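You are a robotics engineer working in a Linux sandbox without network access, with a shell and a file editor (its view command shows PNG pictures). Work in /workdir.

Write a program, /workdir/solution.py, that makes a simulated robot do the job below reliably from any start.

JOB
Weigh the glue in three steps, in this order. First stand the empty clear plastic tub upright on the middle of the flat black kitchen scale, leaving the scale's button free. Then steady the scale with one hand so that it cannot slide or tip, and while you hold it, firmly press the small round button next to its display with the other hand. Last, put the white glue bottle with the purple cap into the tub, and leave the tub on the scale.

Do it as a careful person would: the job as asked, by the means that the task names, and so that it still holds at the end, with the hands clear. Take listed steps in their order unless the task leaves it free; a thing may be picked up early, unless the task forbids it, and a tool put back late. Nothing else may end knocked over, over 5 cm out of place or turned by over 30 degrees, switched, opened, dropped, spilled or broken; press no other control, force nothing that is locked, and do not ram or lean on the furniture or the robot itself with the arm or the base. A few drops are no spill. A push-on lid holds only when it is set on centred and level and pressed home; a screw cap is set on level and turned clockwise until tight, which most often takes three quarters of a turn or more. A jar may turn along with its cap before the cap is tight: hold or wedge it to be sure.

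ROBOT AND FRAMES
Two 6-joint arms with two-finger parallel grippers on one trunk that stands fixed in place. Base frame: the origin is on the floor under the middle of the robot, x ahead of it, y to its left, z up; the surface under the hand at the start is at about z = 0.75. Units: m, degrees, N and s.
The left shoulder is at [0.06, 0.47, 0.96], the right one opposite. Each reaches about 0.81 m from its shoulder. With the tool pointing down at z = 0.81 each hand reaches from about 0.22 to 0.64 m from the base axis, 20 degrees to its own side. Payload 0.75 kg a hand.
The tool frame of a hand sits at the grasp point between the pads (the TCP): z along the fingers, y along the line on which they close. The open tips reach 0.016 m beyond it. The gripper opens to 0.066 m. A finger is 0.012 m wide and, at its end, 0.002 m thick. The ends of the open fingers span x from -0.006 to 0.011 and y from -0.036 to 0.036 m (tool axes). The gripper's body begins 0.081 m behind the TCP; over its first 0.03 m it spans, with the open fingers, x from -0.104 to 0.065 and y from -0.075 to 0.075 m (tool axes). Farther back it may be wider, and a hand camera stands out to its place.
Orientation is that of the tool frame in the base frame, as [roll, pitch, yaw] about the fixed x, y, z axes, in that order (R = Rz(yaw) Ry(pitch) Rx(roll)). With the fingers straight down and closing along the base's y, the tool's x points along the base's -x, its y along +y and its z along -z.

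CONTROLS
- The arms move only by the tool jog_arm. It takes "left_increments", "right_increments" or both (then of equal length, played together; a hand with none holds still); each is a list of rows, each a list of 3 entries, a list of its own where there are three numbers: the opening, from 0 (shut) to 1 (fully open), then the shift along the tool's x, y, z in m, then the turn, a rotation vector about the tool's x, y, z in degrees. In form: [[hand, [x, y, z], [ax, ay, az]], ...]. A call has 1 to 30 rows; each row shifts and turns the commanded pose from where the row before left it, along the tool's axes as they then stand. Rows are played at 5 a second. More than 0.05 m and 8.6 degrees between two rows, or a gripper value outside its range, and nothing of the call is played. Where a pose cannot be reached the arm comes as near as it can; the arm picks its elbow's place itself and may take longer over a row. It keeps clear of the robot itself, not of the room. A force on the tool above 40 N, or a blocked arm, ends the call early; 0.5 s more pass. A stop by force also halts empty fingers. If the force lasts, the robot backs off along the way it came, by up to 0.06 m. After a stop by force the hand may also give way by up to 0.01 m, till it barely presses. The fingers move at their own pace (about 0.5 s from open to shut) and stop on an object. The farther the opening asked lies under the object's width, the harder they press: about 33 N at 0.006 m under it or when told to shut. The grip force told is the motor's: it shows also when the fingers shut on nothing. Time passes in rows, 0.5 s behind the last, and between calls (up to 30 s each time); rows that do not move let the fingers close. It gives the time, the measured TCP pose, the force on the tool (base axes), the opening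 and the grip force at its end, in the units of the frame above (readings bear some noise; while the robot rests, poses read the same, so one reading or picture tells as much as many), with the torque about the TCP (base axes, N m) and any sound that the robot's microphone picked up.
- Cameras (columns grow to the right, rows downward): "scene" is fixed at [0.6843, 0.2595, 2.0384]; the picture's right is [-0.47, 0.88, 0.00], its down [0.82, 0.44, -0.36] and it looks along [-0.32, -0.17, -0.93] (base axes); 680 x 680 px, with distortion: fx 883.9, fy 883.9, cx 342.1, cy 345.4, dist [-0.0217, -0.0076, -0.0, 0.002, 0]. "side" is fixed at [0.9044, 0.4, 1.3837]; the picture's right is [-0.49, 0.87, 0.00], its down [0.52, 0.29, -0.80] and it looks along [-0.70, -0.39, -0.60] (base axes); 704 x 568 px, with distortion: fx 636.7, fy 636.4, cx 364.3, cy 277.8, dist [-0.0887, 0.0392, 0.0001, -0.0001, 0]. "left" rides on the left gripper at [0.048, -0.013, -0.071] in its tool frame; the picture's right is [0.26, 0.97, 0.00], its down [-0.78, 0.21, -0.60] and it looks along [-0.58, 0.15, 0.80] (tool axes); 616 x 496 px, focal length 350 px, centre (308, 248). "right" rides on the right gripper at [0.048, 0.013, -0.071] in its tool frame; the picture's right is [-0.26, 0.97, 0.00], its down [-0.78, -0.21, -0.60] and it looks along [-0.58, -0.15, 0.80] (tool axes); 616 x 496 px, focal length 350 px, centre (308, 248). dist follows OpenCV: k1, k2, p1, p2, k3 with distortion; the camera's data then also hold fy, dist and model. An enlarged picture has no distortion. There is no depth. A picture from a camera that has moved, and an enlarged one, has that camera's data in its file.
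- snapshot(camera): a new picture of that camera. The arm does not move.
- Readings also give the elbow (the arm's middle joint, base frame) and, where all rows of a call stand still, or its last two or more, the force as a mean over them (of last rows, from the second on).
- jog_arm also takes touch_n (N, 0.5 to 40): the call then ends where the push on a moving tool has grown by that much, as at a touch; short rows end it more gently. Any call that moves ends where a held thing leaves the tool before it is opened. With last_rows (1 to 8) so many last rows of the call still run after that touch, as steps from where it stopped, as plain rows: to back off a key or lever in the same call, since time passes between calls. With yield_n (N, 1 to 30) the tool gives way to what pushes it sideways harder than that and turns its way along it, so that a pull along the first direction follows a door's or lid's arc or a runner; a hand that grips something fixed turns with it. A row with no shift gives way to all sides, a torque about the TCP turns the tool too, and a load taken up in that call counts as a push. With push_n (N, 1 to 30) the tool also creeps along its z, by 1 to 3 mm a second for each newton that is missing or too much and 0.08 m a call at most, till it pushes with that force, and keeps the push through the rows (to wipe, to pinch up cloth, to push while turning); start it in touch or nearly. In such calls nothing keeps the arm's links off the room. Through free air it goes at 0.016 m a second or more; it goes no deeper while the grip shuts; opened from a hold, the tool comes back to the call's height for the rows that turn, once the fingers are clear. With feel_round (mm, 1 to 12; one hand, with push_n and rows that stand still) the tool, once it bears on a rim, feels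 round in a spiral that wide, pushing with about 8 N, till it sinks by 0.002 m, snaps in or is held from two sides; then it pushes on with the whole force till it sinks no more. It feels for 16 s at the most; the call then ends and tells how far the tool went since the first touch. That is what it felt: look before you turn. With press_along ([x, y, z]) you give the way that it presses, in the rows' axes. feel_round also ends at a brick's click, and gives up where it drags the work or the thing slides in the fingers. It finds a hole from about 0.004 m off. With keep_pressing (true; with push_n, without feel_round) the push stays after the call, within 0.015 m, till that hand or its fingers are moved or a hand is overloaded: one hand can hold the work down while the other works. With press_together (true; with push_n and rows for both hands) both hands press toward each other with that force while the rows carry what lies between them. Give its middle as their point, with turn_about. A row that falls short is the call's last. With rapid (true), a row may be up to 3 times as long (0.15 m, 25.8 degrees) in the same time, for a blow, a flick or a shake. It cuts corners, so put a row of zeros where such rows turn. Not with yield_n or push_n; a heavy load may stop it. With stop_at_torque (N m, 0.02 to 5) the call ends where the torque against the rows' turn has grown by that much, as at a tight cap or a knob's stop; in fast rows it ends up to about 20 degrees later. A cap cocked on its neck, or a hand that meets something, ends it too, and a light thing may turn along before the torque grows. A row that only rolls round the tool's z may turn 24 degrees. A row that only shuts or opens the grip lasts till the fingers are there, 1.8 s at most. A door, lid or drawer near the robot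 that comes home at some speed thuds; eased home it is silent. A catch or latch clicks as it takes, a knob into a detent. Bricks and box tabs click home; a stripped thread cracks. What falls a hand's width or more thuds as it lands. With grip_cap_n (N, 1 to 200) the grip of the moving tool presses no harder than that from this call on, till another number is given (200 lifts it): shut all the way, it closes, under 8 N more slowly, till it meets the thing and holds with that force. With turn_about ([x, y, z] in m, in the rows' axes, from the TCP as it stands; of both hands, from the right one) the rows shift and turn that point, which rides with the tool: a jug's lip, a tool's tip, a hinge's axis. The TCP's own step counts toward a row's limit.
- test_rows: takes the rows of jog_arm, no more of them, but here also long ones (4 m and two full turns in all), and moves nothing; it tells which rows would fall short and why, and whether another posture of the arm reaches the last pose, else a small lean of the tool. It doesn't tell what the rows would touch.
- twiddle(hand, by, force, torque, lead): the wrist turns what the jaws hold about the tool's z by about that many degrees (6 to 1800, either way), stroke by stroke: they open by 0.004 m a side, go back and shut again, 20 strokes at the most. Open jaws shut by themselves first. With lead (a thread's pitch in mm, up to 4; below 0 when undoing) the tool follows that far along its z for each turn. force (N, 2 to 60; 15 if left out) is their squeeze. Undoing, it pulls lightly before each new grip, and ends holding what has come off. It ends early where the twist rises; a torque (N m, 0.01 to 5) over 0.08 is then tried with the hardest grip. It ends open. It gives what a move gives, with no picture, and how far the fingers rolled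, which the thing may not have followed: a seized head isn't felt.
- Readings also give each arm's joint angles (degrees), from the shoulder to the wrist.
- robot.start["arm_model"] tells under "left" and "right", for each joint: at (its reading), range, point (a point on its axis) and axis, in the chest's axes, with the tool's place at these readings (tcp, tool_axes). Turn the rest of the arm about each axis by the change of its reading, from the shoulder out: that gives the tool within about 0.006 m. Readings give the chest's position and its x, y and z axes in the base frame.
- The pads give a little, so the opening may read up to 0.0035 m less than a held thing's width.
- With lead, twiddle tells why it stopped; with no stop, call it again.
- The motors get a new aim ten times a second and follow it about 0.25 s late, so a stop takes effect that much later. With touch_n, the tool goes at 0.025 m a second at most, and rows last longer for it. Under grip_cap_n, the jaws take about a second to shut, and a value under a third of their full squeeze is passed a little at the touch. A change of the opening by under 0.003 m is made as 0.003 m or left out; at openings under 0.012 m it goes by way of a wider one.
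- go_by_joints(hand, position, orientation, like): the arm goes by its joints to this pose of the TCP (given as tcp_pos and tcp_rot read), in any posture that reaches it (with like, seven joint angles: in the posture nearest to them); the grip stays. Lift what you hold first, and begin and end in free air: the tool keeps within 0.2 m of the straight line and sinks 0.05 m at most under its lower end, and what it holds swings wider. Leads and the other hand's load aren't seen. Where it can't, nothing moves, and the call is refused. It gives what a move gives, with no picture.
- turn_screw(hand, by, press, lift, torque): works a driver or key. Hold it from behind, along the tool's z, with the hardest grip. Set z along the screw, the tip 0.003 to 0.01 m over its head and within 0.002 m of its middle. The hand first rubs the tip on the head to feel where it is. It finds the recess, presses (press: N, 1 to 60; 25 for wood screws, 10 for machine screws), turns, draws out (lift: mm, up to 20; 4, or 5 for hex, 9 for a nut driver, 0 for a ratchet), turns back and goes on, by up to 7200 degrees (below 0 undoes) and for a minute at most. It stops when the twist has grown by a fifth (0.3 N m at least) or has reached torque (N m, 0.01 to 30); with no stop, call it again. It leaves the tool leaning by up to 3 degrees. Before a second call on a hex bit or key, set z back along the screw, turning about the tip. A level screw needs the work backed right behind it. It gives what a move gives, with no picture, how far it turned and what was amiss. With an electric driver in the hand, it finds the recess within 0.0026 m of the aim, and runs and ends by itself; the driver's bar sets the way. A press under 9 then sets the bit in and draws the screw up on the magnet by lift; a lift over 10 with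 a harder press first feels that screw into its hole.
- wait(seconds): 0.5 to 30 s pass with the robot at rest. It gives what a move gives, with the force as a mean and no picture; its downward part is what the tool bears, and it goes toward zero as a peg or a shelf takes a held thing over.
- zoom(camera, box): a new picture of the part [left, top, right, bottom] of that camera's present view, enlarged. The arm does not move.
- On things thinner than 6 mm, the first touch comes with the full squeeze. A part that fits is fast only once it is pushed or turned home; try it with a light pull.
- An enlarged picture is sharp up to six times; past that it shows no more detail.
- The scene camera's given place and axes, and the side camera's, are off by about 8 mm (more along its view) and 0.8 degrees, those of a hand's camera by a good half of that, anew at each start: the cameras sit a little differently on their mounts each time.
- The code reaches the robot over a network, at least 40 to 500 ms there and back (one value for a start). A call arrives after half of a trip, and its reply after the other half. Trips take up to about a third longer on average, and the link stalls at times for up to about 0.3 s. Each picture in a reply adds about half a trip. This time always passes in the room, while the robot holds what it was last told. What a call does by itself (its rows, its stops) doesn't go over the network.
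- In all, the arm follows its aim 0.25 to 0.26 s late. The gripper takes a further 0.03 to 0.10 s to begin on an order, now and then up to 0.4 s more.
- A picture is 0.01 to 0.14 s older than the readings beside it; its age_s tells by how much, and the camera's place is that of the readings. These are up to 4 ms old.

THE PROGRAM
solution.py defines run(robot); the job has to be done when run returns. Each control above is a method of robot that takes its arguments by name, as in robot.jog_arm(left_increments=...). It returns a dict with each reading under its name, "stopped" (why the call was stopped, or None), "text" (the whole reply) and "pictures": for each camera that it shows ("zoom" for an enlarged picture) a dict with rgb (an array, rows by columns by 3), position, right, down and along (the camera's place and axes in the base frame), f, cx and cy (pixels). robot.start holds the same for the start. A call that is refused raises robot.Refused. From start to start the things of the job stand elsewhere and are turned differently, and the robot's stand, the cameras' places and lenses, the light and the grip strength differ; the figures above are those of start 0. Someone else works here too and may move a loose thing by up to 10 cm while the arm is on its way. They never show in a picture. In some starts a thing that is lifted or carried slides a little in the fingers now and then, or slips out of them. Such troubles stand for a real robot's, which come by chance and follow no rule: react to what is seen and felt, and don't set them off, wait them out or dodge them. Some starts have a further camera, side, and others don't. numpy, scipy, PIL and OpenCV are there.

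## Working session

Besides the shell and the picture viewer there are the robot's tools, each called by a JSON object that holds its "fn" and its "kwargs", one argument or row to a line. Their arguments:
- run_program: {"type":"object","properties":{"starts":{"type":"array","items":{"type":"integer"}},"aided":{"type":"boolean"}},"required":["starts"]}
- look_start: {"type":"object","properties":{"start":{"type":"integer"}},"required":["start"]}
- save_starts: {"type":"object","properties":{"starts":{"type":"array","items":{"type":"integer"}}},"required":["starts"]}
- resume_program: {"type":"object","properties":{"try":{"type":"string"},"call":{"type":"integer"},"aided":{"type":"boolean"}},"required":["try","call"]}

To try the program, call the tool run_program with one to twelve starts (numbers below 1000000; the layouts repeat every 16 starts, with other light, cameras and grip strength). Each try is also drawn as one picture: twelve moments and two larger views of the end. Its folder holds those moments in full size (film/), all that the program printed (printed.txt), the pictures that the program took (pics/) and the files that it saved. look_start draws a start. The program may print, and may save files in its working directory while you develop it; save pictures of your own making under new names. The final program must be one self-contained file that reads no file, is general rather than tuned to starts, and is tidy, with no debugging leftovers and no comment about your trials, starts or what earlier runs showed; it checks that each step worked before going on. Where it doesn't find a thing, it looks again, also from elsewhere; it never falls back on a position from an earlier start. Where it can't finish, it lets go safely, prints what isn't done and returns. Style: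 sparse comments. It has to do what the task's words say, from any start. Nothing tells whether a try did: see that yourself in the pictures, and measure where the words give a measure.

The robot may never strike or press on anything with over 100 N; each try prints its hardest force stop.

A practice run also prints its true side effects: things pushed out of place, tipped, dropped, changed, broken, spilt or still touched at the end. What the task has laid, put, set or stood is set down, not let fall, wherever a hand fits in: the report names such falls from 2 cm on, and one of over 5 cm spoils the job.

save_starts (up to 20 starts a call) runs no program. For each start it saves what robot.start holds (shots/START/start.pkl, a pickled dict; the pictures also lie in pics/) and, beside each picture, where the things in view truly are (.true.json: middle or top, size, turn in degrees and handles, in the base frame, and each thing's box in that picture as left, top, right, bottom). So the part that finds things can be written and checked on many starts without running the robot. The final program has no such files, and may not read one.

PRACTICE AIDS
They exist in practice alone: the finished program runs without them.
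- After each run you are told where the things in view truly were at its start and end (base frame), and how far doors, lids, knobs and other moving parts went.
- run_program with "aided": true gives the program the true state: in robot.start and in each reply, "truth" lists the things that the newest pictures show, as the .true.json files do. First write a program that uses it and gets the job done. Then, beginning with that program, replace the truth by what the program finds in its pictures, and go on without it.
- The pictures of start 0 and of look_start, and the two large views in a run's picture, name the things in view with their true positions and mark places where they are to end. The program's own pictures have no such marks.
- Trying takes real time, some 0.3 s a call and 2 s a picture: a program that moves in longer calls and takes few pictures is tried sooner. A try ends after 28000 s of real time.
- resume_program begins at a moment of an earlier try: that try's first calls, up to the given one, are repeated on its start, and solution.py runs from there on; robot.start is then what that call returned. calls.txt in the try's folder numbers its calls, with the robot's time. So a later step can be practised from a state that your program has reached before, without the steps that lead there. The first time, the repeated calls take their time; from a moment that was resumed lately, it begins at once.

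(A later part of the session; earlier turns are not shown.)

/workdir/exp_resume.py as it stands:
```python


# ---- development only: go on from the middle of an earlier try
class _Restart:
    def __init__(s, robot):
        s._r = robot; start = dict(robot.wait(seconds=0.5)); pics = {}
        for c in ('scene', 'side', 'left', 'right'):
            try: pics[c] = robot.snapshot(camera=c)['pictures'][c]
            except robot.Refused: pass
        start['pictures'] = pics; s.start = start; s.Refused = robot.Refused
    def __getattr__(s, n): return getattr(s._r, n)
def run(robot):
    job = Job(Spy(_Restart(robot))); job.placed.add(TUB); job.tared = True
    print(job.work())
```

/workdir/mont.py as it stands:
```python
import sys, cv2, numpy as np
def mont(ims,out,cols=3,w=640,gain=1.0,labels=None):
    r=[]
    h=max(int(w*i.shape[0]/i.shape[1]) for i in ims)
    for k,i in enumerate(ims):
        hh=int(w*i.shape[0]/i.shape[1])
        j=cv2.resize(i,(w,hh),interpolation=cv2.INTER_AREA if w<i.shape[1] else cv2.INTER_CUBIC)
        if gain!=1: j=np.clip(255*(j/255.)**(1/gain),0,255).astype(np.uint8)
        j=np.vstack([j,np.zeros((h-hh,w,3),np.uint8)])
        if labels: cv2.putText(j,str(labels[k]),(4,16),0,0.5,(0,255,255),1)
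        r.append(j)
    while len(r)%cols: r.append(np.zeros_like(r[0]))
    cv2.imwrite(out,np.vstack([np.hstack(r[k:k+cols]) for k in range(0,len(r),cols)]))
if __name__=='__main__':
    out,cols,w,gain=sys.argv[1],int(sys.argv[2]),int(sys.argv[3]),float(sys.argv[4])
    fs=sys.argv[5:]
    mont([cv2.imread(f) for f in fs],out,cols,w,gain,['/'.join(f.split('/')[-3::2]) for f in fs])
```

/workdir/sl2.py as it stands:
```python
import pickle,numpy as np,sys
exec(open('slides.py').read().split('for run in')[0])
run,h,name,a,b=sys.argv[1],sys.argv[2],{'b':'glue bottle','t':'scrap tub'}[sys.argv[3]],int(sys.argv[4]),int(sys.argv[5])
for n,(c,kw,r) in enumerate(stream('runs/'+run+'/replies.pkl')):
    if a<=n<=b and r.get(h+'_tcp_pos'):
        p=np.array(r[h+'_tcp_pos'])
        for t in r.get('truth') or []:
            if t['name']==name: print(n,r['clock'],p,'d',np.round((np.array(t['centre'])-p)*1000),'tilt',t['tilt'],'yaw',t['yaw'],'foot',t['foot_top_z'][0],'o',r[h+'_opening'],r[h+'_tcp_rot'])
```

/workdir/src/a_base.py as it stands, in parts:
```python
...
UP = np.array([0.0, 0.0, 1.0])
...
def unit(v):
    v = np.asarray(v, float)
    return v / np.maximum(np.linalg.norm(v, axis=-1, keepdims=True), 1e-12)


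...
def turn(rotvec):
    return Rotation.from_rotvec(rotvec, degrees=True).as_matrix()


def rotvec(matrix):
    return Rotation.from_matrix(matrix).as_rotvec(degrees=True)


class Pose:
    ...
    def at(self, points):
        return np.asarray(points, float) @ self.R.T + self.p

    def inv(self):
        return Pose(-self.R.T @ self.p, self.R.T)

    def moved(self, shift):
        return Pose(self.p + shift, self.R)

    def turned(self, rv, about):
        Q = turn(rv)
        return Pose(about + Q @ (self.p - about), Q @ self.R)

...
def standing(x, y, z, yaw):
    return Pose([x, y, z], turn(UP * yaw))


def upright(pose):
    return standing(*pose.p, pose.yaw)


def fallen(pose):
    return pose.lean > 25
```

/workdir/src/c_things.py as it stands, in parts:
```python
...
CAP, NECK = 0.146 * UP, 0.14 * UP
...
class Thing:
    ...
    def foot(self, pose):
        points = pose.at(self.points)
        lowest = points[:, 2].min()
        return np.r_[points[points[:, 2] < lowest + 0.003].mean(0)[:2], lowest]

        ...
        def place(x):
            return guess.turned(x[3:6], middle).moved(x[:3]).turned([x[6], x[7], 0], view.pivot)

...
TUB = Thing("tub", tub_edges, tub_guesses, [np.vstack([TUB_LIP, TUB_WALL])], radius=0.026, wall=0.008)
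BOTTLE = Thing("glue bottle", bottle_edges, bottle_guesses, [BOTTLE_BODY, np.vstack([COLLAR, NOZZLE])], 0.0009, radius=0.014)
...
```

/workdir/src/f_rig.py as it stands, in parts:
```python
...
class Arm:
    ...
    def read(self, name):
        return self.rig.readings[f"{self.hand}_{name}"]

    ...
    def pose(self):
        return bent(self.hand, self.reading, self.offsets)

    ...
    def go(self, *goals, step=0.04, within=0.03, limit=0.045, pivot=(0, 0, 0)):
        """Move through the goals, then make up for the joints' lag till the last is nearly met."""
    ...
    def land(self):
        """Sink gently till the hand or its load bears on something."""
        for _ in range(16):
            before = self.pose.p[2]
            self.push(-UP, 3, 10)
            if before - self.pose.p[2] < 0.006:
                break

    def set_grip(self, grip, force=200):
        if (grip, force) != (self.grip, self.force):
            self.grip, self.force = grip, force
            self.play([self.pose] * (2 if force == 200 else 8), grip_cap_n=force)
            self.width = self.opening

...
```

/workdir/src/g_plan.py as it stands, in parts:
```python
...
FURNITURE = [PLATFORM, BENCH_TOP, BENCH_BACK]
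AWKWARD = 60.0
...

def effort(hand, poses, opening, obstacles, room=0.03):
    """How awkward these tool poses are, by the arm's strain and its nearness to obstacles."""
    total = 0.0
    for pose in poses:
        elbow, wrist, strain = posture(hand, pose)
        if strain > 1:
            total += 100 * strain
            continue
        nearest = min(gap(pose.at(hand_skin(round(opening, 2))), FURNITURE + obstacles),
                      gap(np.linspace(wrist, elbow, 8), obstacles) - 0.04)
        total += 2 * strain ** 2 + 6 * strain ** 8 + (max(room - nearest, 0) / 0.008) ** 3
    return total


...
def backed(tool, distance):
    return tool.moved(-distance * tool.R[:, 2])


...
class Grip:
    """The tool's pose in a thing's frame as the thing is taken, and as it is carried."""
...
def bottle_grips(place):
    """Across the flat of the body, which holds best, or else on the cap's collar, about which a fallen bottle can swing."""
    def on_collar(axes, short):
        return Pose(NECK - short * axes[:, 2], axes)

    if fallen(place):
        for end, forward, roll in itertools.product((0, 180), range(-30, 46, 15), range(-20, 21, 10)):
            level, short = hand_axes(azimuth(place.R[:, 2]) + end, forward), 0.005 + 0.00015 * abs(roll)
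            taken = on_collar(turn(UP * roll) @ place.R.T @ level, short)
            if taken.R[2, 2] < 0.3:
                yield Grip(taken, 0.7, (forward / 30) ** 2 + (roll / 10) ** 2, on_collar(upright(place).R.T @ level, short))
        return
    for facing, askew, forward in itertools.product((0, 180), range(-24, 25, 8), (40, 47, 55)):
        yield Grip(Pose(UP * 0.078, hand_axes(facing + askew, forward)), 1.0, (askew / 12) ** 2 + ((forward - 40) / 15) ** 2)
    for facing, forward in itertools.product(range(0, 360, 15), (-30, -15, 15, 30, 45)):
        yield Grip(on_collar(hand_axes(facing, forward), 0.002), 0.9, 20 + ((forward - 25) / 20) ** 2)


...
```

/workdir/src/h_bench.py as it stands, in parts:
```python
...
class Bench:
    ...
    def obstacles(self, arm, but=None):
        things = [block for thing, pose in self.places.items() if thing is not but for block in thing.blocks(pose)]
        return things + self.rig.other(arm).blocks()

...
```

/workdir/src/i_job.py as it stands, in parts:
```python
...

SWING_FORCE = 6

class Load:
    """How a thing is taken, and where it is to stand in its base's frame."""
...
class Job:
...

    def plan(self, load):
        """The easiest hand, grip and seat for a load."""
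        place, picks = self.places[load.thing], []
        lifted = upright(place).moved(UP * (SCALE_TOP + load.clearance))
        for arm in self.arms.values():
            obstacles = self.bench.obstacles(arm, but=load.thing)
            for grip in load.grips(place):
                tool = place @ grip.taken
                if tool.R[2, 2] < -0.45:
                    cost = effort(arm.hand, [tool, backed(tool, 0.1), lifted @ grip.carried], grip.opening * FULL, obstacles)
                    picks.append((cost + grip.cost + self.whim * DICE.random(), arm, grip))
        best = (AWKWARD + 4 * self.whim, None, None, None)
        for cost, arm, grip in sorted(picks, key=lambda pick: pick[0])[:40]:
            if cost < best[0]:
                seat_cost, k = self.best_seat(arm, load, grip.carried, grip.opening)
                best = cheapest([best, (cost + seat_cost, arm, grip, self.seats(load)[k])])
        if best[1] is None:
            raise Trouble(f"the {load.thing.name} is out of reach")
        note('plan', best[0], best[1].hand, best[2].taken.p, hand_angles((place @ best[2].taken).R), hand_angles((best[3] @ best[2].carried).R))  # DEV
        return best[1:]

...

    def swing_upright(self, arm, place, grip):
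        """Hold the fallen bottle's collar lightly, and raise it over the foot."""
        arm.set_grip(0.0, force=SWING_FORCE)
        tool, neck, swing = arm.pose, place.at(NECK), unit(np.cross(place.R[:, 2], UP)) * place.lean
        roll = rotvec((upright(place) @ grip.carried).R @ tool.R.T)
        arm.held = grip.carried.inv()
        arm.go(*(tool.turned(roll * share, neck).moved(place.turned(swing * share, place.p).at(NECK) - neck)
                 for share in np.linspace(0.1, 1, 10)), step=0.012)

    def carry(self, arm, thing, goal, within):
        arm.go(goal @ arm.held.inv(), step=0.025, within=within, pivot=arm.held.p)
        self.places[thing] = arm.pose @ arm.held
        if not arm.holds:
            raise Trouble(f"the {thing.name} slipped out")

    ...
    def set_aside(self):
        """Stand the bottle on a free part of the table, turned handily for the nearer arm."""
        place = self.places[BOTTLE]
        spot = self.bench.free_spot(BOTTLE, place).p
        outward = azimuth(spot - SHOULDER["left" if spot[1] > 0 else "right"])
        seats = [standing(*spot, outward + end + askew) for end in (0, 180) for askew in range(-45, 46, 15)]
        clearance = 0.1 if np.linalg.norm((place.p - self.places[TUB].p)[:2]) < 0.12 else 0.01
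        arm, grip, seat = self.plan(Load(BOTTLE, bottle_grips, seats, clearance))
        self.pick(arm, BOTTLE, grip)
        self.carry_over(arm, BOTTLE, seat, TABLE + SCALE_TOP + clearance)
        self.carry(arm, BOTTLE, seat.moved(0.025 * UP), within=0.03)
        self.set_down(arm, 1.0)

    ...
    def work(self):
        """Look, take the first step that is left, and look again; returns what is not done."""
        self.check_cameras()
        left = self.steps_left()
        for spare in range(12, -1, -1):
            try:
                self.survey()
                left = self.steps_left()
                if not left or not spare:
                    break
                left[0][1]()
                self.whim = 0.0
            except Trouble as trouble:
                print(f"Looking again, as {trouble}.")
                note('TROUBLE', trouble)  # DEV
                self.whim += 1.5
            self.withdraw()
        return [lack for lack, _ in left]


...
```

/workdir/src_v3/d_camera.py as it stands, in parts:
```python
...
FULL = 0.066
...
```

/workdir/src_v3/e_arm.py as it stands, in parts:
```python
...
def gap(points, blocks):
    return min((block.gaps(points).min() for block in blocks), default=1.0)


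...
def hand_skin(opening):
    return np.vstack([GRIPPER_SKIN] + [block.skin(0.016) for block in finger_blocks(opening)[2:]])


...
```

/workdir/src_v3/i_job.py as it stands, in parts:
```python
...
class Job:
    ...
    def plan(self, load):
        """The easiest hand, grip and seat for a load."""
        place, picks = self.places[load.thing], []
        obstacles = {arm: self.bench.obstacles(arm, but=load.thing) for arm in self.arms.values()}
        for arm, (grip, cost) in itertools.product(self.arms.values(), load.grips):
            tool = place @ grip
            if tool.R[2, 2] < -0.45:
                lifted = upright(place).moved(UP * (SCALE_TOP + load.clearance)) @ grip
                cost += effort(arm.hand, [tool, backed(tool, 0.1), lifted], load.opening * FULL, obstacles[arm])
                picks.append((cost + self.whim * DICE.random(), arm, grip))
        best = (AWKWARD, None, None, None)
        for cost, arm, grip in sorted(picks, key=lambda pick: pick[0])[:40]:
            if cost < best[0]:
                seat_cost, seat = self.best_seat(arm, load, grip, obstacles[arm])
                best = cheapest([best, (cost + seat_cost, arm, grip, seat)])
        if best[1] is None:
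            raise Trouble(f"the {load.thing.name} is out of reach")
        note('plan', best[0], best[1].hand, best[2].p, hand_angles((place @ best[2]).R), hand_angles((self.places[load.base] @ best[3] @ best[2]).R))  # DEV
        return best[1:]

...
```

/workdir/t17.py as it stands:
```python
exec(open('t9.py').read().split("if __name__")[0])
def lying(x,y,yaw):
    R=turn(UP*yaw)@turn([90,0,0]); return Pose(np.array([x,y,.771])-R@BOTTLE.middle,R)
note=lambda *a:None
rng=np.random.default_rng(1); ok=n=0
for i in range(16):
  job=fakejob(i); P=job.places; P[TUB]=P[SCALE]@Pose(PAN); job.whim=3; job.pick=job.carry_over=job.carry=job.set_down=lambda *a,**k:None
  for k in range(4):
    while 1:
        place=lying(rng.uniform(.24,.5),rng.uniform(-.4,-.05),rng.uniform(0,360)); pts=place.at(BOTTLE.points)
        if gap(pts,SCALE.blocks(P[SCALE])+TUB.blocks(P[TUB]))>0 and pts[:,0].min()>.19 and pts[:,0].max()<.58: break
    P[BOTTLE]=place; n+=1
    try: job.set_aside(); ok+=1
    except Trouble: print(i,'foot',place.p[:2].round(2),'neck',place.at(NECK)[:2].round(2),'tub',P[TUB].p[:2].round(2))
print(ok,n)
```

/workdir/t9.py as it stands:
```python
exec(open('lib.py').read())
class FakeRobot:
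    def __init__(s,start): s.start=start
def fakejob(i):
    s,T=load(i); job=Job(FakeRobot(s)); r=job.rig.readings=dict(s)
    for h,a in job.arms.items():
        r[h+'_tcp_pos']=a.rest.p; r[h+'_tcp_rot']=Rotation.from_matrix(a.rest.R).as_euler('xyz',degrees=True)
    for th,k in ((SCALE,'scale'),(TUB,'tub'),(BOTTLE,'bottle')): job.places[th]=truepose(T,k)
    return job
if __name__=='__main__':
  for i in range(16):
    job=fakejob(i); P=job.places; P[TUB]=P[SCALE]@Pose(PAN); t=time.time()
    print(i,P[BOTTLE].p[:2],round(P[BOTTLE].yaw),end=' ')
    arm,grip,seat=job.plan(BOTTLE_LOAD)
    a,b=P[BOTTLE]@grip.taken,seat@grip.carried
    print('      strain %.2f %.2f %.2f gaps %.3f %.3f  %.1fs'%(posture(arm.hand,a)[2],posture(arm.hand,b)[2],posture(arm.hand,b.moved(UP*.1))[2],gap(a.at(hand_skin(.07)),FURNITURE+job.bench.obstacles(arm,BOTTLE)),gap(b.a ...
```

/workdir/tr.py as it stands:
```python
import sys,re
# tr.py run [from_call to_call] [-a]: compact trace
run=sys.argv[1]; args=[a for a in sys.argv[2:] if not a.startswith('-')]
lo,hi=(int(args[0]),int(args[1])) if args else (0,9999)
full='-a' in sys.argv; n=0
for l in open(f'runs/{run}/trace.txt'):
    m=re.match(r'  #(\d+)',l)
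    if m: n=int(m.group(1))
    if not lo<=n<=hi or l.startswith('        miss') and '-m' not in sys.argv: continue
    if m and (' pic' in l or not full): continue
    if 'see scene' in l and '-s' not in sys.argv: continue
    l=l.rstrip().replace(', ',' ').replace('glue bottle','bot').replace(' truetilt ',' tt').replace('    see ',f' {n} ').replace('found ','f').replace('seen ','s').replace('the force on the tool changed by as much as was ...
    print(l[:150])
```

```bash
cd /workdir && python sl2.py 022_start28 right b 112 150 | cut -c1-150; grep -E "^  #(11[5-9]|12[0-2]|13[6-9]|14[0-4]) " runs/022_start28/trace.txt | cut -c1-170
```

```text
112 170.6 [ 0.3721 -0.0977  0.943 ] d [-1. -0. 14.] tilt 1 yaw 174.0 foot 0.869 o 0.0481 [179.7, 39.9, -161.9]
113 171.4 [ 0.3722 -0.0814  0.9463] d [ -3. -13. -20.] tilt 4 yaw -172.0 foot 0.837 o 0.0632 [179.8, 40.4, -167.1]
114 173.3 [ 0.3725 -0.0804  0.9469] d [ -7.  -3. -20.] tilt 10 yaw -170.0 foot 0.837 o 0.0413 [179.8, 40.5, -167.3]
115 174.4 [ 0.3728 -0.0788  1.0011] d [ -7.  -3. -20.] tilt 9 yaw -171.0 foot 0.892 o 0.0413 [178.9, 39.7, -168.4]
116 176.0 [ 0.373  -0.152   1.0078] d [ -4.  -4. -19.] tilt 8 yaw -145.0 foot 0.9 o 0.0413 [178.6, 38.8, -143.2]
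117 177.8 [ 0.4506 -0.2173  0.9994] d [ -1.  -5. -17.] tilt 8 yaw -121.0 foot 0.892 o 0.0413 [177.1, 38.8, -120.3]
118 181.2 [ 0.4519 -0.2165  1.0005] d [ -1.  -5. -17.] tilt 8 yaw -121.0 foot 0.893 o 0.0413 [176.9, 38.8, -120.2]
119 183.8 [ 0.4507 -0.217   0.9838] d [ -2.  -5. -18.] tilt 8 yaw -121.0 foot 0.876 o 0.0413 [176.6, 38.4, -119.9]
120 186.4 [ 0.4512 -0.217   0.9748] d [ -1.  -5. -18.] tilt 8 yaw -121.0 foot 0.867 o 0.0413 [176.6, 38.5, -120.1]
121 189.0 [ 0.4516 -0.217   0.966 ] d [ -1.  -5. -18.] tilt 8 yaw -121.0 foot 0.858 o 0.0413 [176.6, 38.5, -120.1]
122 191.4 [ 0.4516 -0.2166  0.9595] d [  21.  -93. -180.] tilt 85 yaw -135.0 foot 0.745 o 0.0 [176.5, 38.6, -120.3]
123 194.8 [ 0.3008 -0.6028  1.072 ] d [ 149.  279. -301.] tilt 90 yaw -147.0 foot 0.748 o 0.0 [-179.9, -1.6, 156.7]
124 196.2 [ 0.3004 -0.6053  1.0731] d [ 150.  281. -302.] tilt 90 yaw -147.0 foot 0.748 o 0.066 [-179.9, -1.6, 156.3]
129 200.7 [ 0.3006 -0.6058  1.0734] d [ 149.  282. -302.] tilt 90 yaw -147.0 foot 0.748 o 0.046 [-179.9, -1.5, 156.2]
130 203.3 [ 0.4731 -0.3775  0.8646] d [-23.  53. -94.] tilt 90 yaw -147.0 foot 0.748 o 0.046 [-177.1, 1.1, 119.4]
132 204.9 [ 0.4805 -0.3644  0.8159] d [-30.  40. -45.] tilt 90 yaw -147.0 foot 0.748 o 0.046 [-176.7, 3.2, 119.5]
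134 206.4 [ 0.4782 -0.3664  0.7675] d [-28.  42.   4.] tilt 90 yaw -147.0 foot 0.748 o 0.0458 [-178.1, 3.2, 119.8]
136 207.3 [ 0.4749 -0.368   0.7667] d [-25.  44.   4.] tilt 90 yaw -147.0 foot 0.748 o 0.0458 [-179.8, 2.7, 119.9]
137 208.1 [ 0.4767 -0.3685  0.773 ] d [-27.  44.  -2.] tilt 90 yaw -147.0 foot 0.748 o 0.046 [179.5, 2.6, 119.5]
138 211.4 [ 0.4754 -0.369   0.7741] d [-27.  45.  -3.] tilt 90 yaw -148.0 foot 0.748 o 0.0283 [179.6, 2.4, 119.0]
139 216.7 [ 0.4022 -0.253   0.9156] d [ -47.   69. -145.] tilt 90 yaw -148.0 foot 0.749 o 0.0044 [-179.6, 1.8, 119.2]
140 219.3 [ 0.4018 -0.254   0.8993] d [ -46.   70. -128.] tilt 90 yaw -148.0 foot 0.748 o 0.0 [-179.1, 2.0, 119.1]
141 221.9 [ 0.4013 -0.2545  0.8862] d [ -45.   70. -115.] tilt 90 yaw -148.0 foot 0.748 o 0.0 [-179.0, 2.0, 119.2]
142 224.5 [ 0.4017 -0.2541  0.8736] d [ -46.   70. -103.] tilt 90 yaw -148.0 foot 0.748 o 0.0 [-179.0, 2.0, 119.2]
143 227.0 [ 0.4019 -0.2537  0.8566] d [-46.  70. -86.] tilt 90 yaw -148.0 foot 0.748 o 0.0 [-179.0, 1.9, 119.2]
144 229.6 [ 0.4017 -0.254   0.8391] d [-46.  70. -68.] tilt 90 yaw -148.0 foot 0.748 o 0.0 [-179.0, 1.9, 119.2]
145 232.2 [ 0.4011 -0.2544  0.8209] d [-45.  70. -50.] tilt 90 yaw -148.0 foot 0.748 o 0.0 [-178.9, 1.9, 119.1]
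146 234.8 [ 0.4018 -0.2539  0.8072] d [-46.  70. -36.] tilt 90 yaw -148.0 foot 0.748 o 0.0 [-179.1, 1.9, 119.2]
147 237.3 [ 0.4016 -0.254   0.8071] d [-46.  70. -36.] tilt 90 yaw -148.0 foot 0.748 o 0.0 [-179.1, 1.9, 119.2]
148 238.5 [ 0.4022 -0.252   0.8561] d [-48.  67. -85.] tilt 90 yaw -148.0 foot 0.748 o 0.0 [-179.3, 2.1, 119.2]
149 241.7 [ 0.298  -0.6047  1.0756] d [  56.  420. -305.] tilt 90 yaw -148.0 foot 0.748 o 0.0 [179.9, -1.7, 156.1]
150 243.1 [ 0.2979 -0.6051  1.0758] d [  56.  420. -305.] tilt 90 yaw -148.0 foot 0.748 o 0.0659 [179.9, -1.7, 156.2]
  #115  r3 t 174.4 [0.3728, -0.0788, 1.0011] F[0.9, 1.8, -11.0] o0.0413 
  #116  r5 t 176.0 [0.373, -0.152, 1.0078] F[9.4, 12.8, -0.9] o0.0413 
  #117  r6 t 177.8 [0.4506, -0.2173, 0.9994] F[-14.4, -4.3, -4.9] o0.0413 
  #118  l13 t 181.2 [0.2996, 0.599, 1.0714] F[-9.4, -5.4, -9.2] o0.0657 
  #119  r10 push_n=3 t 183.8 [0.4507, -0.217, 0.9838] F[1.6, 0.0, 4.3] o0.0413 
  #120  r10 push_n=3 t 186.4 [0.4512, -0.217, 0.9748] F[2.1, -0.6, 3.8] o0.0413 
  #121  r10 push_n=3 t 189.0 [0.4516, -0.217, 0.966] F[1.9, -0.5, 4.4] o0.0413 
  #122  r10 push_n=3 t 191.4 [0.4516, -0.2166, 0.9595] F[-3.8, 0.1, -0.5] o0.0 STOP in row 10 (right hand): the held thing left the tool; the commanded pose is now the me
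  #136  r1 t 207.3 [0.4749, -0.368, 0.7667] F[15.2, 5.5, -5.0] o0.0458 
  #137  r1 t 208.1 [0.4767, -0.3685, 0.773] F[13.3, 4.6, -8.9] o0.046 
  #138  r8 grip_cap_n=6 t 211.4 [0.4754, -0.369, 0.7741] F[5.5, 2.3, -2.4] o0.0283 
  #139  r20 t 216.7 [0.4022, -0.253, 0.9156] F[-1.3, -1.4, 0.1] o0.0044 STOP in row 20 (right hand): the held thing left the tool; the commanded pose is now the measured 
  #140  r10 push_n=3 t 219.3 [0.4018, -0.254, 0.8993] F[2.0, 2.1, 7.0] o0.0 
  #141  r10 push_n=3 t 221.9 [0.4013, -0.2545, 0.8862] F[2.2, 1.1, 6.7] o0.0 
  #142  r10 push_n=3 t 224.5 [0.4017, -0.2541, 0.8736] F[1.3, 0.8, 6.5] o0.0 
  #143  r10 push_n=3 t 227.0 [0.4019, -0.2537, 0.8566] F[2.0, 0.3, 6.1] o0.0 
  #144  r10 push_n=3 t 229.6 [0.4017, -0.254, 0.8391] F[3.0, 0.8, 6.7] o0.0 
```

```bash
cd /workdir && ls runs/022_start29/fit_1[3-8]*; python mont.py /tmp/m.png 3 420 1.0 runs/022_start29/fit_130_scene_tle.jpg runs/022_start29/fit_152_left_tle.jpg runs/022_start29/fit_154_left_tle.jpg runs/022_start29/fit_180_right_tle.jpg runs/022_start29/fit_184_right_tle.jpg runs/022_start29/fit_186_right_tle.jpg
```

```text
runs/022_start29/fit_130_scene_tle.jpg
runs/022_start29/fit_131_scene_tub.jpg
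runs/022_start29/fit_132_scene_ale.jpg
runs/022_start29/fit_134_scene_tle.jpg
runs/022_start29/fit_135_scene_tub.jpg
runs/022_start29/fit_136_scene_ale.jpg
runs/022_start29/fit_138_scene_tle.jpg
runs/022_start29/fit_139_scene_tub.jpg
runs/022_start29/fit_140_scene_ale.jpg
runs/022_start29/fit_142_scene_tle.jpg
runs/022_start29/fit_143_scene_tub.jpg
runs/022_start29/fit_144_scene_ale.jpg
runs/022_start29/fit_146_scene_tle.jpg
runs/022_start29/fit_147_scene_tub.jpg
runs/022_start29/fit_148_scene_ale.jpg
runs/022_start29/fit_152_left_tle.jpg
runs/022_start29/fit_154_left_tle.jpg
runs/022_start29/fit_160_scene_tle.jpg
runs/022_start29/fit_161_scene_tub.jpg
runs/022_start29/fit_162_scene_ale.jpg
runs/022_start29/fit_165_left_tle.jpg
runs/022_start29/fit_167_left_tle.jpg
runs/022_start29/fit_174_scene_tle.jpg
runs/022_start29/fit_175_scene_tub.jpg
runs/022_start29/fit_176_scene_ale.jpg
runs/022_start29/fit_180_right_tle.jpg
runs/022_start29/fit_184_right_tle.jpg
runs/022_start29/fit_186_right_tle.jpg
```

View /tmp/m.png

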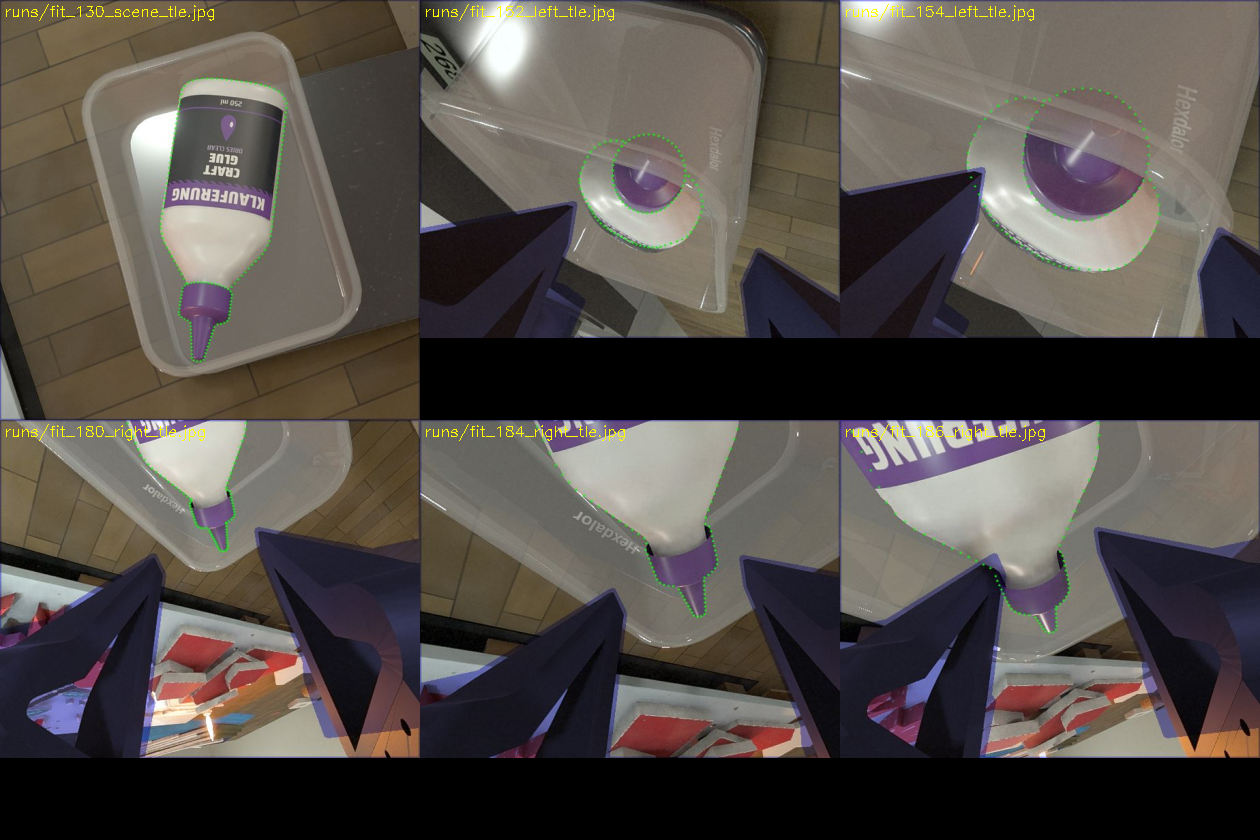

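```bash
cd /workdir && python - <<'EOF'
def sub(f,a,b):
    s=open(f).read(); assert s.count(a)==1,(f,a,s.count(a)); open(f,'w').write(s.replace(a,b))
def between(f,a,b,new):
    s=open(f).read(); i=s.index(a); j=s.index(b,i); open(f,'w').write(s[:i]+new+s[j:])
J='src/i_job.py'; G='src/g_plan.py'
sub('src/f_rig.py','if before - self.pose.p[2] < 0.006:','if before - self.pose.p[2] < 0.006 or not self.holds:')
sub(G,'yield Grip(taken, 0.7,','yield Grip(taken, 0.64,')
sub(J,'SWING_FORCE = 6','SWING_FORCE = 8')
sub(J,'def plan(self, load):','def plan(self, load, limit=AWKWARD):')
sub(J,'best = (AWKWARD + 4 * self.whim, None, None, None)','best = (limit, None, None, None)')
sub(J,'''                    cost = effort(arm.hand, [tool, backed(tool, 0.1), lifted @ grip.carried], grip.opening * FULL, obstacles)
''','''                    poses = [tool, backed(tool, 0.035), backed(tool, 0.1), lifted @ grip.carried]
                    cost = effort(arm.hand, poses, grip.opening * FULL, obstacles)
''')
between(J,'    def swing_upright','    def carry(','''    def swing_upright(self, arm, place, grip):
        """Hold the fallen bottle's collar lightly, and raise it over the edge of the foot."""
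        arm.set_grip(0.0, force=SWING_FORCE)
        tool, neck, edge = arm.pose, place.at(NECK), place.p - 0.018 * UP
        swing = unit(np.cross(place.R[:, 2], UP)) * place.lean
        roll = rotvec((upright(place) @ grip.carried).R @ tool.R.T)
        arm.held = grip.carried.inv()
        arm.go(*(tool.turned(roll * share, neck).moved(place.turned(swing * share, edge).at(NECK) - neck)
                 for share in np.linspace(0.1, 1, 10)), step=0.012)

''')
sub(J,'''        clearance = 0.1 if np.linalg.norm((place.p - self.places[TUB].p)[:2]) < 0.12 else 0.01
        arm, grip, seat = self.plan(Load(BOTTLE, bottle_grips, seats, clearance))
''','''        by_tub = np.linalg.norm((place.p - self.places[TUB].p)[:2]) < 0.12
        clearance, limit = (0.1, 2 * AWKWARD) if by_tub else (0.01, AWKWARD)
        arm, grip, seat = self.plan(Load(BOTTLE, bottle_grips, seats, clearance), limit)
''')
sub(J,'for spare in range(12, -1, -1):','for spare in range(24, -1, -1):')
sub(J,'if not left or not spare:','if not left or not spare or self.whim > 12:')
EOF
cat > t18.py <<'EOF'
exec(open('t9.py').read().split("if __name__")[0])
job=fakejob(13); P=job.places; P[TUB]=standing(.382,.032,.768,85)
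job.pick=job.carry_over=job.carry=job.set_down=lambda *a,**k:None
for yaw in (153,153+180,153+50,153+230):
  R=turn(UP*yaw)@turn([78.5,0,0]); P[BOTTLE]=Pose(np.array([.389,.035,.807])-R@BOTTLE.middle,R); print(P[BOTTLE].at(NECK))
  try: job.set_aside()
  except Trouble as t: print(t)
EOF
python t18.py; python t17.py; python t9.py | grep plan | cut -c1-120
```

```text
[0.41235602 0.08083876 0.81746682]
the glue bottle is out of reach
[ 0.36564398 -0.01083876  0.81746682]
plan 30.5814 left [0.     0.005  0.1397] [-117.   15.   -0.] [-96.131  15.      0.   ]
[0.36889843 0.08235634 0.81746682]
the glue bottle is out of reach
[ 0.40910157 -0.01235634  0.81746682]
plan 47.1727 left [-0.0027  0.0075  0.1395] [-65.5784  15.0937  19.8217] [-102.0006   15.       -0.    ]
5 foot [ 0.29 -0.09] neck [ 0.22 -0.21] tub [0.42 0.  ]
13 foot [ 0.57 -0.16] neck [ 0.44 -0.1 ] tub [0.34 0.04]
62 64
0 [ 0.367 -0.275] 103 plan 4.7574 right [0.    0.    0.078] [95. 40.  0.] [36. 40.  0.]
1 [ 0.404 -0.382] -91 plan 2.8945 right [0.    0.    0.078] [89. 40. -0.] [26. 40.  0.]
2 [ 0.498 -0.24 ] -115 plan 0.3797 right [0.    0.    0.078] [65. 40. -0.] [18. 40. -0.]
3 [ 0.443 -0.348] -144 plan 5.8729 right [0.    0.    0.078] [44. 40.  0.] [-16.  40.   0.]
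4 [ 0.531 -0.203] -136 plan 12.5267 right [0.    0.    0.078] [60. 47. -0.] [17. 47. -0.]
5 [ 0.331 -0.2  ] -85 plan 1.9249 right [0.    0.    0.078] [95. 40. -0.] [-0. 40.  0.]
6 [ 0.468 -0.146] 28 plan 18.2315 right [0.    0.    0.078] [20. 47.  0.] [ 8. 47.  0.]
7 [ 0.351 -0.273] 123 plan 12.8407 right [0.    0.    0.078] [115.  40.  -0.] [24. 40.  0.]
8 [ 0.42  -0.311] 93 plan 2.4832 right [0.    0.    0.078] [85. 40.  0.] [-15.  40.   0.]
9 [ 0.42  -0.223] 169 plan 6.909 right [0.    0.    0.078] [153.  40.   0.] [-22.  40.   0.]
10 [ 0.255 -0.251] -80 plan 11.3945 right [0.    0.    0.078] [116.  40.  -0.] [-4. 40.  0.]
11 [ 0.387 -0.247] 165 plan 8.4179 right [0.    0.    0.078] [-15.  40.   0.] [ 4. 40.  0.]
12 [ 0.467 -0.214] -143 plan 8.2914 right [0.    0.    0.078] [61. 40.  0.] [-14.  40.   0.]
13 [ 0.407 -0.141] -157 plan 4.1233 right [0.    0.    0.078] [15. 40. -0.] [-0. 40.  0.]
14 [ 0.404 -0.09 ] 19 plan 21.5512 right [-0.0014  0.0004  0.1414] [ 4. 45. -0.] [84. 45.  0.]
15 [ 0.288 -0.348] 41 plan 23.7986 right [-0.001  -0.001   0.1414] [86. 45.  0.] [71. 45. -0.]
```

```bash
cd /workdir && python - <<'EOF'
def sub(f,a,b):
    s=open(f).read(); assert s.count(a)==1,(f,a,s.count(a)); open(f,'w').write(s.replace(a,b))
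J='src/i_job.py'; G='src/g_plan.py'
sub(J,'def plan(self, load, limit=AWKWARD):','def plan(self, load):')
sub(J,'best = (limit, None, None, None)','best = (AWKWARD, None, None, None)')
sub(J,'cost = effort(arm.hand, poses, grip.opening * FULL, obstacles)','cost = effort(arm.hand, poses, grip.opening * FULL, obstacles, give=0.015 * fallen(place))')
sub(J,'''        by_tub = np.linalg.norm((place.p - self.places[TUB].p)[:2]) < 0.12
        clearance, limit = (0.1, 2 * AWKWARD) if by_tub else (0.01, AWKWARD)
        arm, grip, seat = self.plan(Load(BOTTLE, bottle_grips, seats, clearance), limit)
''','''        clearance = 0.1 if np.linalg.norm((place.p - self.places[TUB].p)[:2]) < 0.12 else 0.01
        arm, grip, seat = self.plan(Load(BOTTLE, bottle_grips, seats, clearance))
''')
sub(G,'''def effort(hand, poses, opening, obstacles, room=0.03):
    """How awkward these tool poses are, by the arm's strain and its nearness to obstacles."""''','''def effort(hand, poses, opening, obstacles, room=0.03, give=0.0):
    """How awkward these tool poses are, by the arm's strain and its nearness to furniture and to obstacles that may give."""''')
sub(G,'''        nearest = min(gap(pose.at(hand_skin(round(opening, 2))), FURNITURE + obstacles),
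                      gap(np.linspace(wrist, elbow, 8), obstacles) - 0.04)
''','''        skin = pose.at(hand_skin(round(opening, 2)))
        nearest = min(gap(skin, FURNITURE), gap(skin, obstacles) + give, gap(np.linspace(wrist, elbow, 8), obstacles) - 0.04)
''')
EOF
python t18.py; python t17.py; ./build.sh exp_resume.py; sed -n 126,133p runs/022_start29/calls.txt
```

```text
[0.41235602 0.08083876 0.81746682]
plan 24.7874 left [0.0006 0.0035 0.1454] [-123.0624   44.3509   10.8636] [-55.586  45.     -0.   ]
[ 0.36564398 -0.01083876  0.81746682]
plan 6.7878 left [0.     0.005  0.1397] [-117.   15.   -0.] [-96.131  15.      0.   ]
[0.36889843 0.08235634 0.81746682]
plan 30.6547 left [-0.0006  0.0035  0.1454] [-60.9376  44.3509 -10.8636] [-62.1667  45.      -0.    ]
[ 0.40910157 -0.01235634  0.81746682]
plan 9.051 left [-0.0027  0.0075  0.1395] [-65.5784  15.0937  19.8217] [-102.0006   15.       -0.    ]
5 foot [ 0.29 -0.09] neck [ 0.22 -0.21] tub [0.42 0.  ]
63 64
built
126 192.3 s jog_arm
127 196.8 s jog_arm
128 198.2 s jog_arm
129 198.3 s snapshot
130 200.0 s zoom
131 200.5 s zoom
132 201.3 s zoom
133 201.8 s snapshot
```

{"fn": "resume_program", "kwargs": {
  "try": "022_start29",
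  "call": 132,
  "aided": true
}}

```text
start 29: the program ran to its end; ended at 505 s after 205 calls; force stops 0; side effects: glue bottle was dropped, not set down; glue bottle was let fall 7 cm into its place; picture: runs/023_start29/film.png
truly, at the start (base frame, m): scrap tub middle [0.35, 0.314, 0.785], turned -64.0 degrees; kitchen scale pan top [0.342, 0.036, 0.768], turned -97.0 degrees; kitchen scale middle [0.324, 0.038, 0.759], turned -97.0 degrees; kitchen scale tare button middle [0.232, -0.007, 0.769], slid to -0.0 (shut 0.0, open 0.002); glue bottle middle [0.407, -0.141, 0.837], turned -157.0 degrees; foam offcut middle [0.629, 0.301, 0.819], turned 96.0 degrees; foam offcut middle [0.654, 0.279, 0.81], turned 144.0 degrees; foam offcut middle [0.642, 0.367, 0.786], turned 65.0 degrees; foam bar middle [0.681, 0.378, 0.795], turned 29.0 degrees; foam offcut middle [0.628, 0.183, 0.789], turned 3.0 degrees; foam scrap middle [0.689, 0.357, 0.793], turned 102.0 degrees; foam offcut middle [0.672, 0.179, 0.823], turned 94.0 degrees; foam offcut middle [0.728, 0.307, 0.828], turned 121.0 degrees
truly, at the end (base frame, m): scrap tub middle [0.344, 0.036, 0.803], turned -95.0 degrees; kitchen scale pan top [0.342, 0.036, 0.768], turned -97.0 degrees; kitchen scale middle [0.324, 0.038, 0.759], turned -97.0 degrees; kitchen scale tare button middle [0.233, -0.007, 0.769], slid to -0.0 (shut 0.0, open 0.002); glue bottle middle [0.347, 0.039, 0.859], turned -5.0 degrees; pencil middle [0.45, -0.79, 0.754], turned 96.0 degrees; pen pot middle [0.32, -0.91, 0.799], turned 90.0 degrees
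truly, parts that move: kitchen scale tare button slides from 0 (shut) to 2 (open) mm: -0 at the start, -0 to 2 on the way, -0 at the end; wooden box lid turns from 0 (shut) to 100 (open) degrees: -0 at the start, -0 to -0 on the way, -0 at the end
Looking again, as the scale was moved.
Looking again, as the left arm did not get through.
Looking again, as the right arm was stopped in row 19 (right hand): the held thing left the tool; the commanded pose is now the measured one.
Looking again, as the right arm was stopped in row 1 (right hand): the held thing left the tool; the commanded pose is now the measured one.
[]
```

```bash
cd /workdir && python tr.py 023_start29 0 26 -s | cut -c1-130;  python tr.py 023_start29 44 125 | grep -v "^tub on\|^bottle in" | cut -c1-130; grep -n "STOP\|grip_cap_n=8" runs/023_start29/trace.txt | cut -c1-150
```

```text
 4 scene bot [.379 .041 .807] yaw 153 lean 78.6 f0.91 s1.00 err [-8 5 -3] yaw -0 tt78
 5 scene tub [.372 .038 .806] yaw 85 lean .0 f0.95 s1.00 err [-8 7 3] yaw -1 tt0
 6 scene scale [.316 .045 .764] yaw -97 lean .0 f0.80 s0.75 err [-8 7 5] yaw 0 tt0
 7 scene scale [.316 .045 .764] yaw -97 lean .0 f0.83 s0.75 err [-8 7 5] yaw 0 tt0
 8 side scale [.328 .045 .752] yaw -95 lean .0 f0.81 s0.19 err [4 7 -7] yaw 2 tt0
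 11 left scale [.323 .046 .747] yaw -98 lean 1.8 f0.90 s0.71 err [-1 8 -12] yaw -1 tt0
 12 right scale [.321 .049 .768] yaw -98 lean 2.1 f0.64 s0.68 err [-3 11 9] yaw -1 tt0
 12 right scale [.344 .097 .755] yaw -93 lean 5.3 f0.41 s0.70 err [20 59 -4] yaw 4 tt0
 12 right scale [.305 .053 .763] yaw -99 lean 4.0 f0.62 s0.68 err [-19 15 4] yaw -2 tt0
 12 right scale [.306 .039 .755] yaw -98 lean 3.3 f0.63 s0.68 err [-18 1 -4] yaw -1 tt0
 12 right scale [.322 .035 .76] yaw -98 lean 2.8 f0.65 s0.68 err [-2 -3 1] yaw -1 tt0
 12 right scale [.345 .056 .759] yaw -93 lean 5.2 f0.66 s0.68 err [21 18 0] yaw 4 tt0
 12 right scale [.357 .073 .759] yaw -100 lean 2.0 f0.48 s0.69 err [33 35 0] yaw -3 tt0
 15 left scale [.331 .033 .764] yaw -98 lean 2.6 f0.95 s0.71 err [7 -5 5] yaw -1 tt0
 16 right scale [.336 .034 .761] yaw -99 lean 1.6 f0.85 s0.74 err [12 -4 2] yaw -2 tt0
 16 right scale [.336 .052 .775] yaw -99 lean 3.9 f0.85 s0.74 err [12 14 16] yaw -2 tt0
 16 right scale [.321 .043 .767] yaw -99 lean 2.3 f0.84 s0.74 err [-3 5 8] yaw -2 tt0
 16 right scale [.32 .024 .754] yaw -99 lean 4.5 f0.84 s0.74 err [-4 -14 -5] yaw -2 tt0
 16 right scale [.336 .015 .748] yaw -99 lean 5.8 f0.85 s0.74 err [12 -23 -11] yaw -2 tt0
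 16 right scale [.352 .025 .755] yaw -99 lean 5.3 f0.85 s0.74 err [28 -13 -4] yaw -2 tt0
 16 right scale [.352 .043 .77] yaw -99 lean 5.0 f0.85 s0.74 err [28 5 11] yaw -2 tt0
 19 scene scale [.316 .045 .763] yaw -97 lean .0 f0.83 s0.75 err [-8 7 4] yaw 0 tt0
 20 side scale [.329 .045 .752] yaw -95 lean .0 f0.80 s0.19 err [5 7 -7] yaw 2 tt0
TROUBLE the scale was moved
 22 scene bot [.379 .041 .807] yaw 153 lean 78.5 f0.91 s1.00 err [-8 5 -3] yaw -0 tt78
 23 scene tub [.372 .038 .806] yaw 85 lean .0 f0.95 s1.00 err [-8 7 3] yaw -1 tt0
 24 scene scale [.316 .045 .763] yaw -97 lean .0 f0.80 s0.75 err [-8 7 4] yaw 0 tt0
 25 scene scale [.316 .045 .763] yaw -97 lean .0 f0.82 s0.75 err [-8 7 4] yaw 0 tt0
 26 side scale [.328 .045 .752] yaw -95 lean .0 f0.78 s0.19 err [4 7 -7] yaw 2 tt0
 45 left bot [.387 .034 .81] yaw 153 lean 77.5 f0.65 s1.00 err [0 -2 0] yaw 0 tt78
 47 left bot [.387 .027 .81] yaw 153 lean 77.6 f0.65 s0.94 err [1 -2 0] yaw -0 tt78
TROUBLE the left arm did not get through
plan 11.1335 right [.0004 .0065 .1396] [59.4 15.0 -9.9] [-28.1 15.0 .0]
 61 right bot [.382 -.015 .809] yaw 149 lean 78.5 f0.88 s0.52 err [-2 1 -1] yaw 0 tt78
 63 right bot [.381 -.015 .809] yaw 149 lean 78.6 f0.89 s0.52 err [-3 1 -1] yaw 0 tt78
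 65 right bot [.381 -.014 .809] yaw 150 lean 79.3 f0.85 s0.51 err [-3 2 -1] yaw 1 tt78
TROUBLE the right arm was stopped in row 19 (right hand): the held thing left the tool; the commanded pose is now the measured one
 76 side tub [.375 .064 .78] yaw 174 lean .0 f0.34 s1.00 err [11 175 -60] yaw -72 tt82
 79 right tub [.376 -.064 .79] yaw 66 lean .3 f0.62 s0.56 err [12 47 -50] yaw -0 tt82
plan 2.9199 right [.0004 .0064 .139] [57.8 .1 9.9] [83.0 -.0 .0]
 83 right bot [.313 -.174 .77] yaw -33 lean 98.1 f0.92 s0.81 err [-1 2 -4] yaw -0 tt99
 85 right bot [.313 -.173 .771] yaw -33 lean 98.3 f0.92 s0.89 err [-2 3 -3] yaw -0 tt99
 87 right bot [.314 -.172 .771] yaw -33 lean 99.0 f0.93 s0.68 err [-1 4 -3] yaw 0 tt99
TROUBLE the right arm was stopped in row 1 (right hand): the held thing left the tool; the commanded pose is now the measured one
plan 1.2137 right [.0 .06 .056] [69.8 10.0 -7.0] [83.8 9.9 -7.0]
 110 right tub [.39 -.033 .802] yaw 69 lean .3 f0.86 s0.55 err [-2 1 -1] yaw -1 tt0
 112 right tub [.385 -.04 .806] yaw 69 lean .6 f0.87 s0.41 err [-7 -6 3] yaw -1 tt0
 114 right tub [.389 -.032 .801] yaw 69 lean .6 f0.82 s0.38 err [-3 2 -2] yaw -1 tt0
 121 left scale [.325 .034 .757] yaw -97 lean .6 f0.92 s0.75 err [1 -4 -2] yaw 0 tt0
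 121 left tub [.344 .029 .867] yaw 83 lean 3.1 f0.85 s0.65 err [1 0 -3] yaw -1 tt3
over seat [-.0005 -.0042 .0689] 3.1384
 123 left scale [.325 .035 .757] yaw -97 lean .7 f0.94 s0.63 err [1 -3 -2] yaw 0 tt0
 123 left tub [.345 .035 .824] yaw 84 lean 1.8 f0.79 s0.56 err [1 1 -3] yaw -1 tt4
over seat [.0007 .0003 .0252] 1.7744
144:  #66  r8 grip_cap_n=8 t 300.3 [0.4084, 0.0346, 0.8286] F[-6.2, -11.6, 3.2] o0.0292 
146:  #67  r20 t 305.5 [0.3455, -0.0889, 0.9272] F[0.2, 0.6, 0.8] o0.0 STOP in row 19 (right hand): the held thing left the tool; the commanded pose i
191:  #90  r8 grip_cap_n=8 t 337.2 [0.2851, -0.2115, 0.7703] F[-5.0, -4.7, -0.6] o0.0296 
207:  #98  r10 push_n=3 t 350.9 [0.3631, -0.2279, 0.9258] F[0.8, 0.3, -0.8] o0.0 STOP in row 1 (right hand): the held thing left the tool; the command
```

```bash
cd /workdir && python sl2.py 023_start29 right b 64 70 | cut -c1-150;  python sl2.py 023_start29 right b 88 101 | cut -c1-150; python tr.py 023_start29 72 80 -s | cut -c1-130; python tr.py 023_start29 100 110 -s | cut -c1-130; python mont.py /tmp/m.png 3 420 1.0 runs/023_start29/fit_008_side_ale.jpg runs/023_start29/fit_020_side_ale.jpg runs/023_start29/fit_07[3-9]*.jpg
```

```text
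64 296.7 [0.407  0.0334 0.8293] d [-23. -49. -19.] tilt 78 yaw -31.0 foot 0.768 o 0.042 [-170.5, 16.3, -120.2]
66 300.3 [0.4084 0.0346 0.8286] d [-23. -52. -19.] tilt 78 yaw -32.0 foot 0.768 o 0.0292 [-170.3, 16.7, -120.0]
67 305.5 [ 0.3455 -0.0889  0.9272] d [ -10.  -85. -119.] tilt 67 yaw -14.0 foot 0.753 o 0.0 [-178.2, 16.6, -120.4]
68 306.7 [ 0.3385 -0.1026  0.9734] d [ -25.  -71. -198.] tilt 98 yaw -32.0 foot 0.74 o 0.0 [-178.2, 16.2, -120.8]
69 310.4 [ 0.3022 -0.6057  1.067 ] d [  12.  430. -293.] tilt 99 yaw -33.0 foot 0.738 o 0.0 [-180.0, 0.2, 158.2]
70 311.9 [ 0.3021 -0.606   1.0674] d [  12.  430. -293.] tilt 99 yaw -33.0 foot 0.738 o 0.0658 [180.0, 0.0, 158.2]
88 333.1 [ 0.2847 -0.2192  0.7685] d [30. 43.  6.] tilt 99 yaw -33.0 foot 0.738 o 0.0417 [173.4, 0.5, -123.8]
89 334.0 [ 0.2842 -0.2145  0.7691] d [31. 39.  5.] tilt 99 yaw -33.0 foot 0.738 o 0.0418 [172.9, 1.5, -122.4]
90 337.2 [ 0.2851 -0.2115  0.7703] d [29. 37.  4.] tilt 98 yaw -35.0 foot 0.738 o 0.0296 [173.1, 2.0, -122.1]
91 341.9 [ 0.3716 -0.0733  0.9101] d [ -3.  -3. -54.] tilt 8 yaw -30.0 foot 0.765 o 0.0296 [-178.9, 1.6, -124.7]
92 342.9 [ 0.3719 -0.0727  0.9103] d [ -3.  -3. -54.] tilt 8 yaw -30.0 foot 0.765 o 0.0292 [-178.6, 1.7, -124.6]
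93 344.5 [ 0.372  -0.0706  0.9957] d [ -3.  -6. -55.] tilt 11 yaw -30.0 foot 0.851 o 0.0286 [-178.1, -0.7, -125.0]
94 345.6 [ 0.3722 -0.0687  1.0102] d [ -3.  -5. -54.] tilt 10 yaw -30.0 foot 0.865 o 0.0286 [-178.4, 0.1, -125.1]
95 347.2 [ 0.3678 -0.15    1.0168] d [ -3.  -4. -55.] tilt 9 yaw -16.0 foot 0.872 o 0.0286 [-178.4, 0.7, -111.5]
96 348.8 [ 0.3631 -0.2261  1.0156] d [ -2.  -3. -54.] tilt 8 yaw -4.0 foot 0.871 o 0.0286 [-177.9, 0.5, -98.8]
97 350.3 [ 0.3632 -0.2282  0.9264] d [ -5. -21. -88.] tilt 3 yaw -4.0 foot 0.75 o 0.0282 [-177.8, 0.2, -97.7]
98 350.9 [ 0.3631 -0.2279  0.9258] d [ -4. -18. -88.] tilt 0 yaw -4.0 foot 0.75 o 0.0 [-177.8, 0.2, -97.7]
99 352.2 [ 0.3626 -0.2277  0.9737] d [  -4.  -17. -137.] tilt 0 yaw -3.0 foot 0.75 o 0.0 [-177.7, 0.1, -97.8]
100 356.4 [ 0.2999 -0.6028  1.0764] d [  59.  358. -239.] tilt 0 yaw -3.0 foot 0.75 o 0.0 [-179.4, 0.4, 158.4]
101 357.8 [ 0.3001 -0.6032  1.0766] d [  59.  358. -240.] tilt 0 yaw -3.0 foot 0.75 o 0.066 [-179.4, 0.3, 158.1]
 72 scene bot [.313 -.185 .76] yaw -33 lean 98.5 f0.76 s1.00 err [-1 -9 -14] yaw 0 tt99
 73 scene tub [.333 .069 .817] yaw 173 lean .0 f0.43 s1.00 err [-31 180 -23] yaw -73 tt82
 74 scene scale [.325 .035 .754] yaw -97 lean .0 f0.81 s0.80 err [1 -3 -5] yaw 0 tt0
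 76 side tub [.375 .064 .78] yaw 174 lean .0 f0.34 s1.00 err [11 175 -60] yaw -72 tt82
 79 right tub [.376 -.064 .79] yaw 66 lean .3 f0.62 s0.56 err [12 47 -50] yaw -0 tt82
tub on scale [.0884 .0635 .0004] 162.427
plan 2.9199 right [.0004 .0064 .139] [57.8 .1 9.9] [83.0 -.0 .0]
 103 scene bot [.358 -.247 .837] yaw -4 lean .0 f0.88 s1.00 err [-1 -2 0] yaw -1 tt0
 104 scene tub [.392 -.036 .802] yaw 69 lean .0 f0.90 s1.00 err [0 -2 -1] yaw -1 tt0
 105 scene scale [.325 .035 .754] yaw -97 lean .0 f0.80 s0.82 err [1 -3 -5] yaw 0 tt0
tub on scale [.0635 .0753 .018] 166.022
plan 1.2137 right [.0 .06 .056] [69.8 10.0 -7.0] [83.8 9.9 -7.0]
 110 right tub [.39 -.033 .802] yaw 69 lean .3 f0.86 s0.55 err [-2 1 -1] yaw -1 tt0
```

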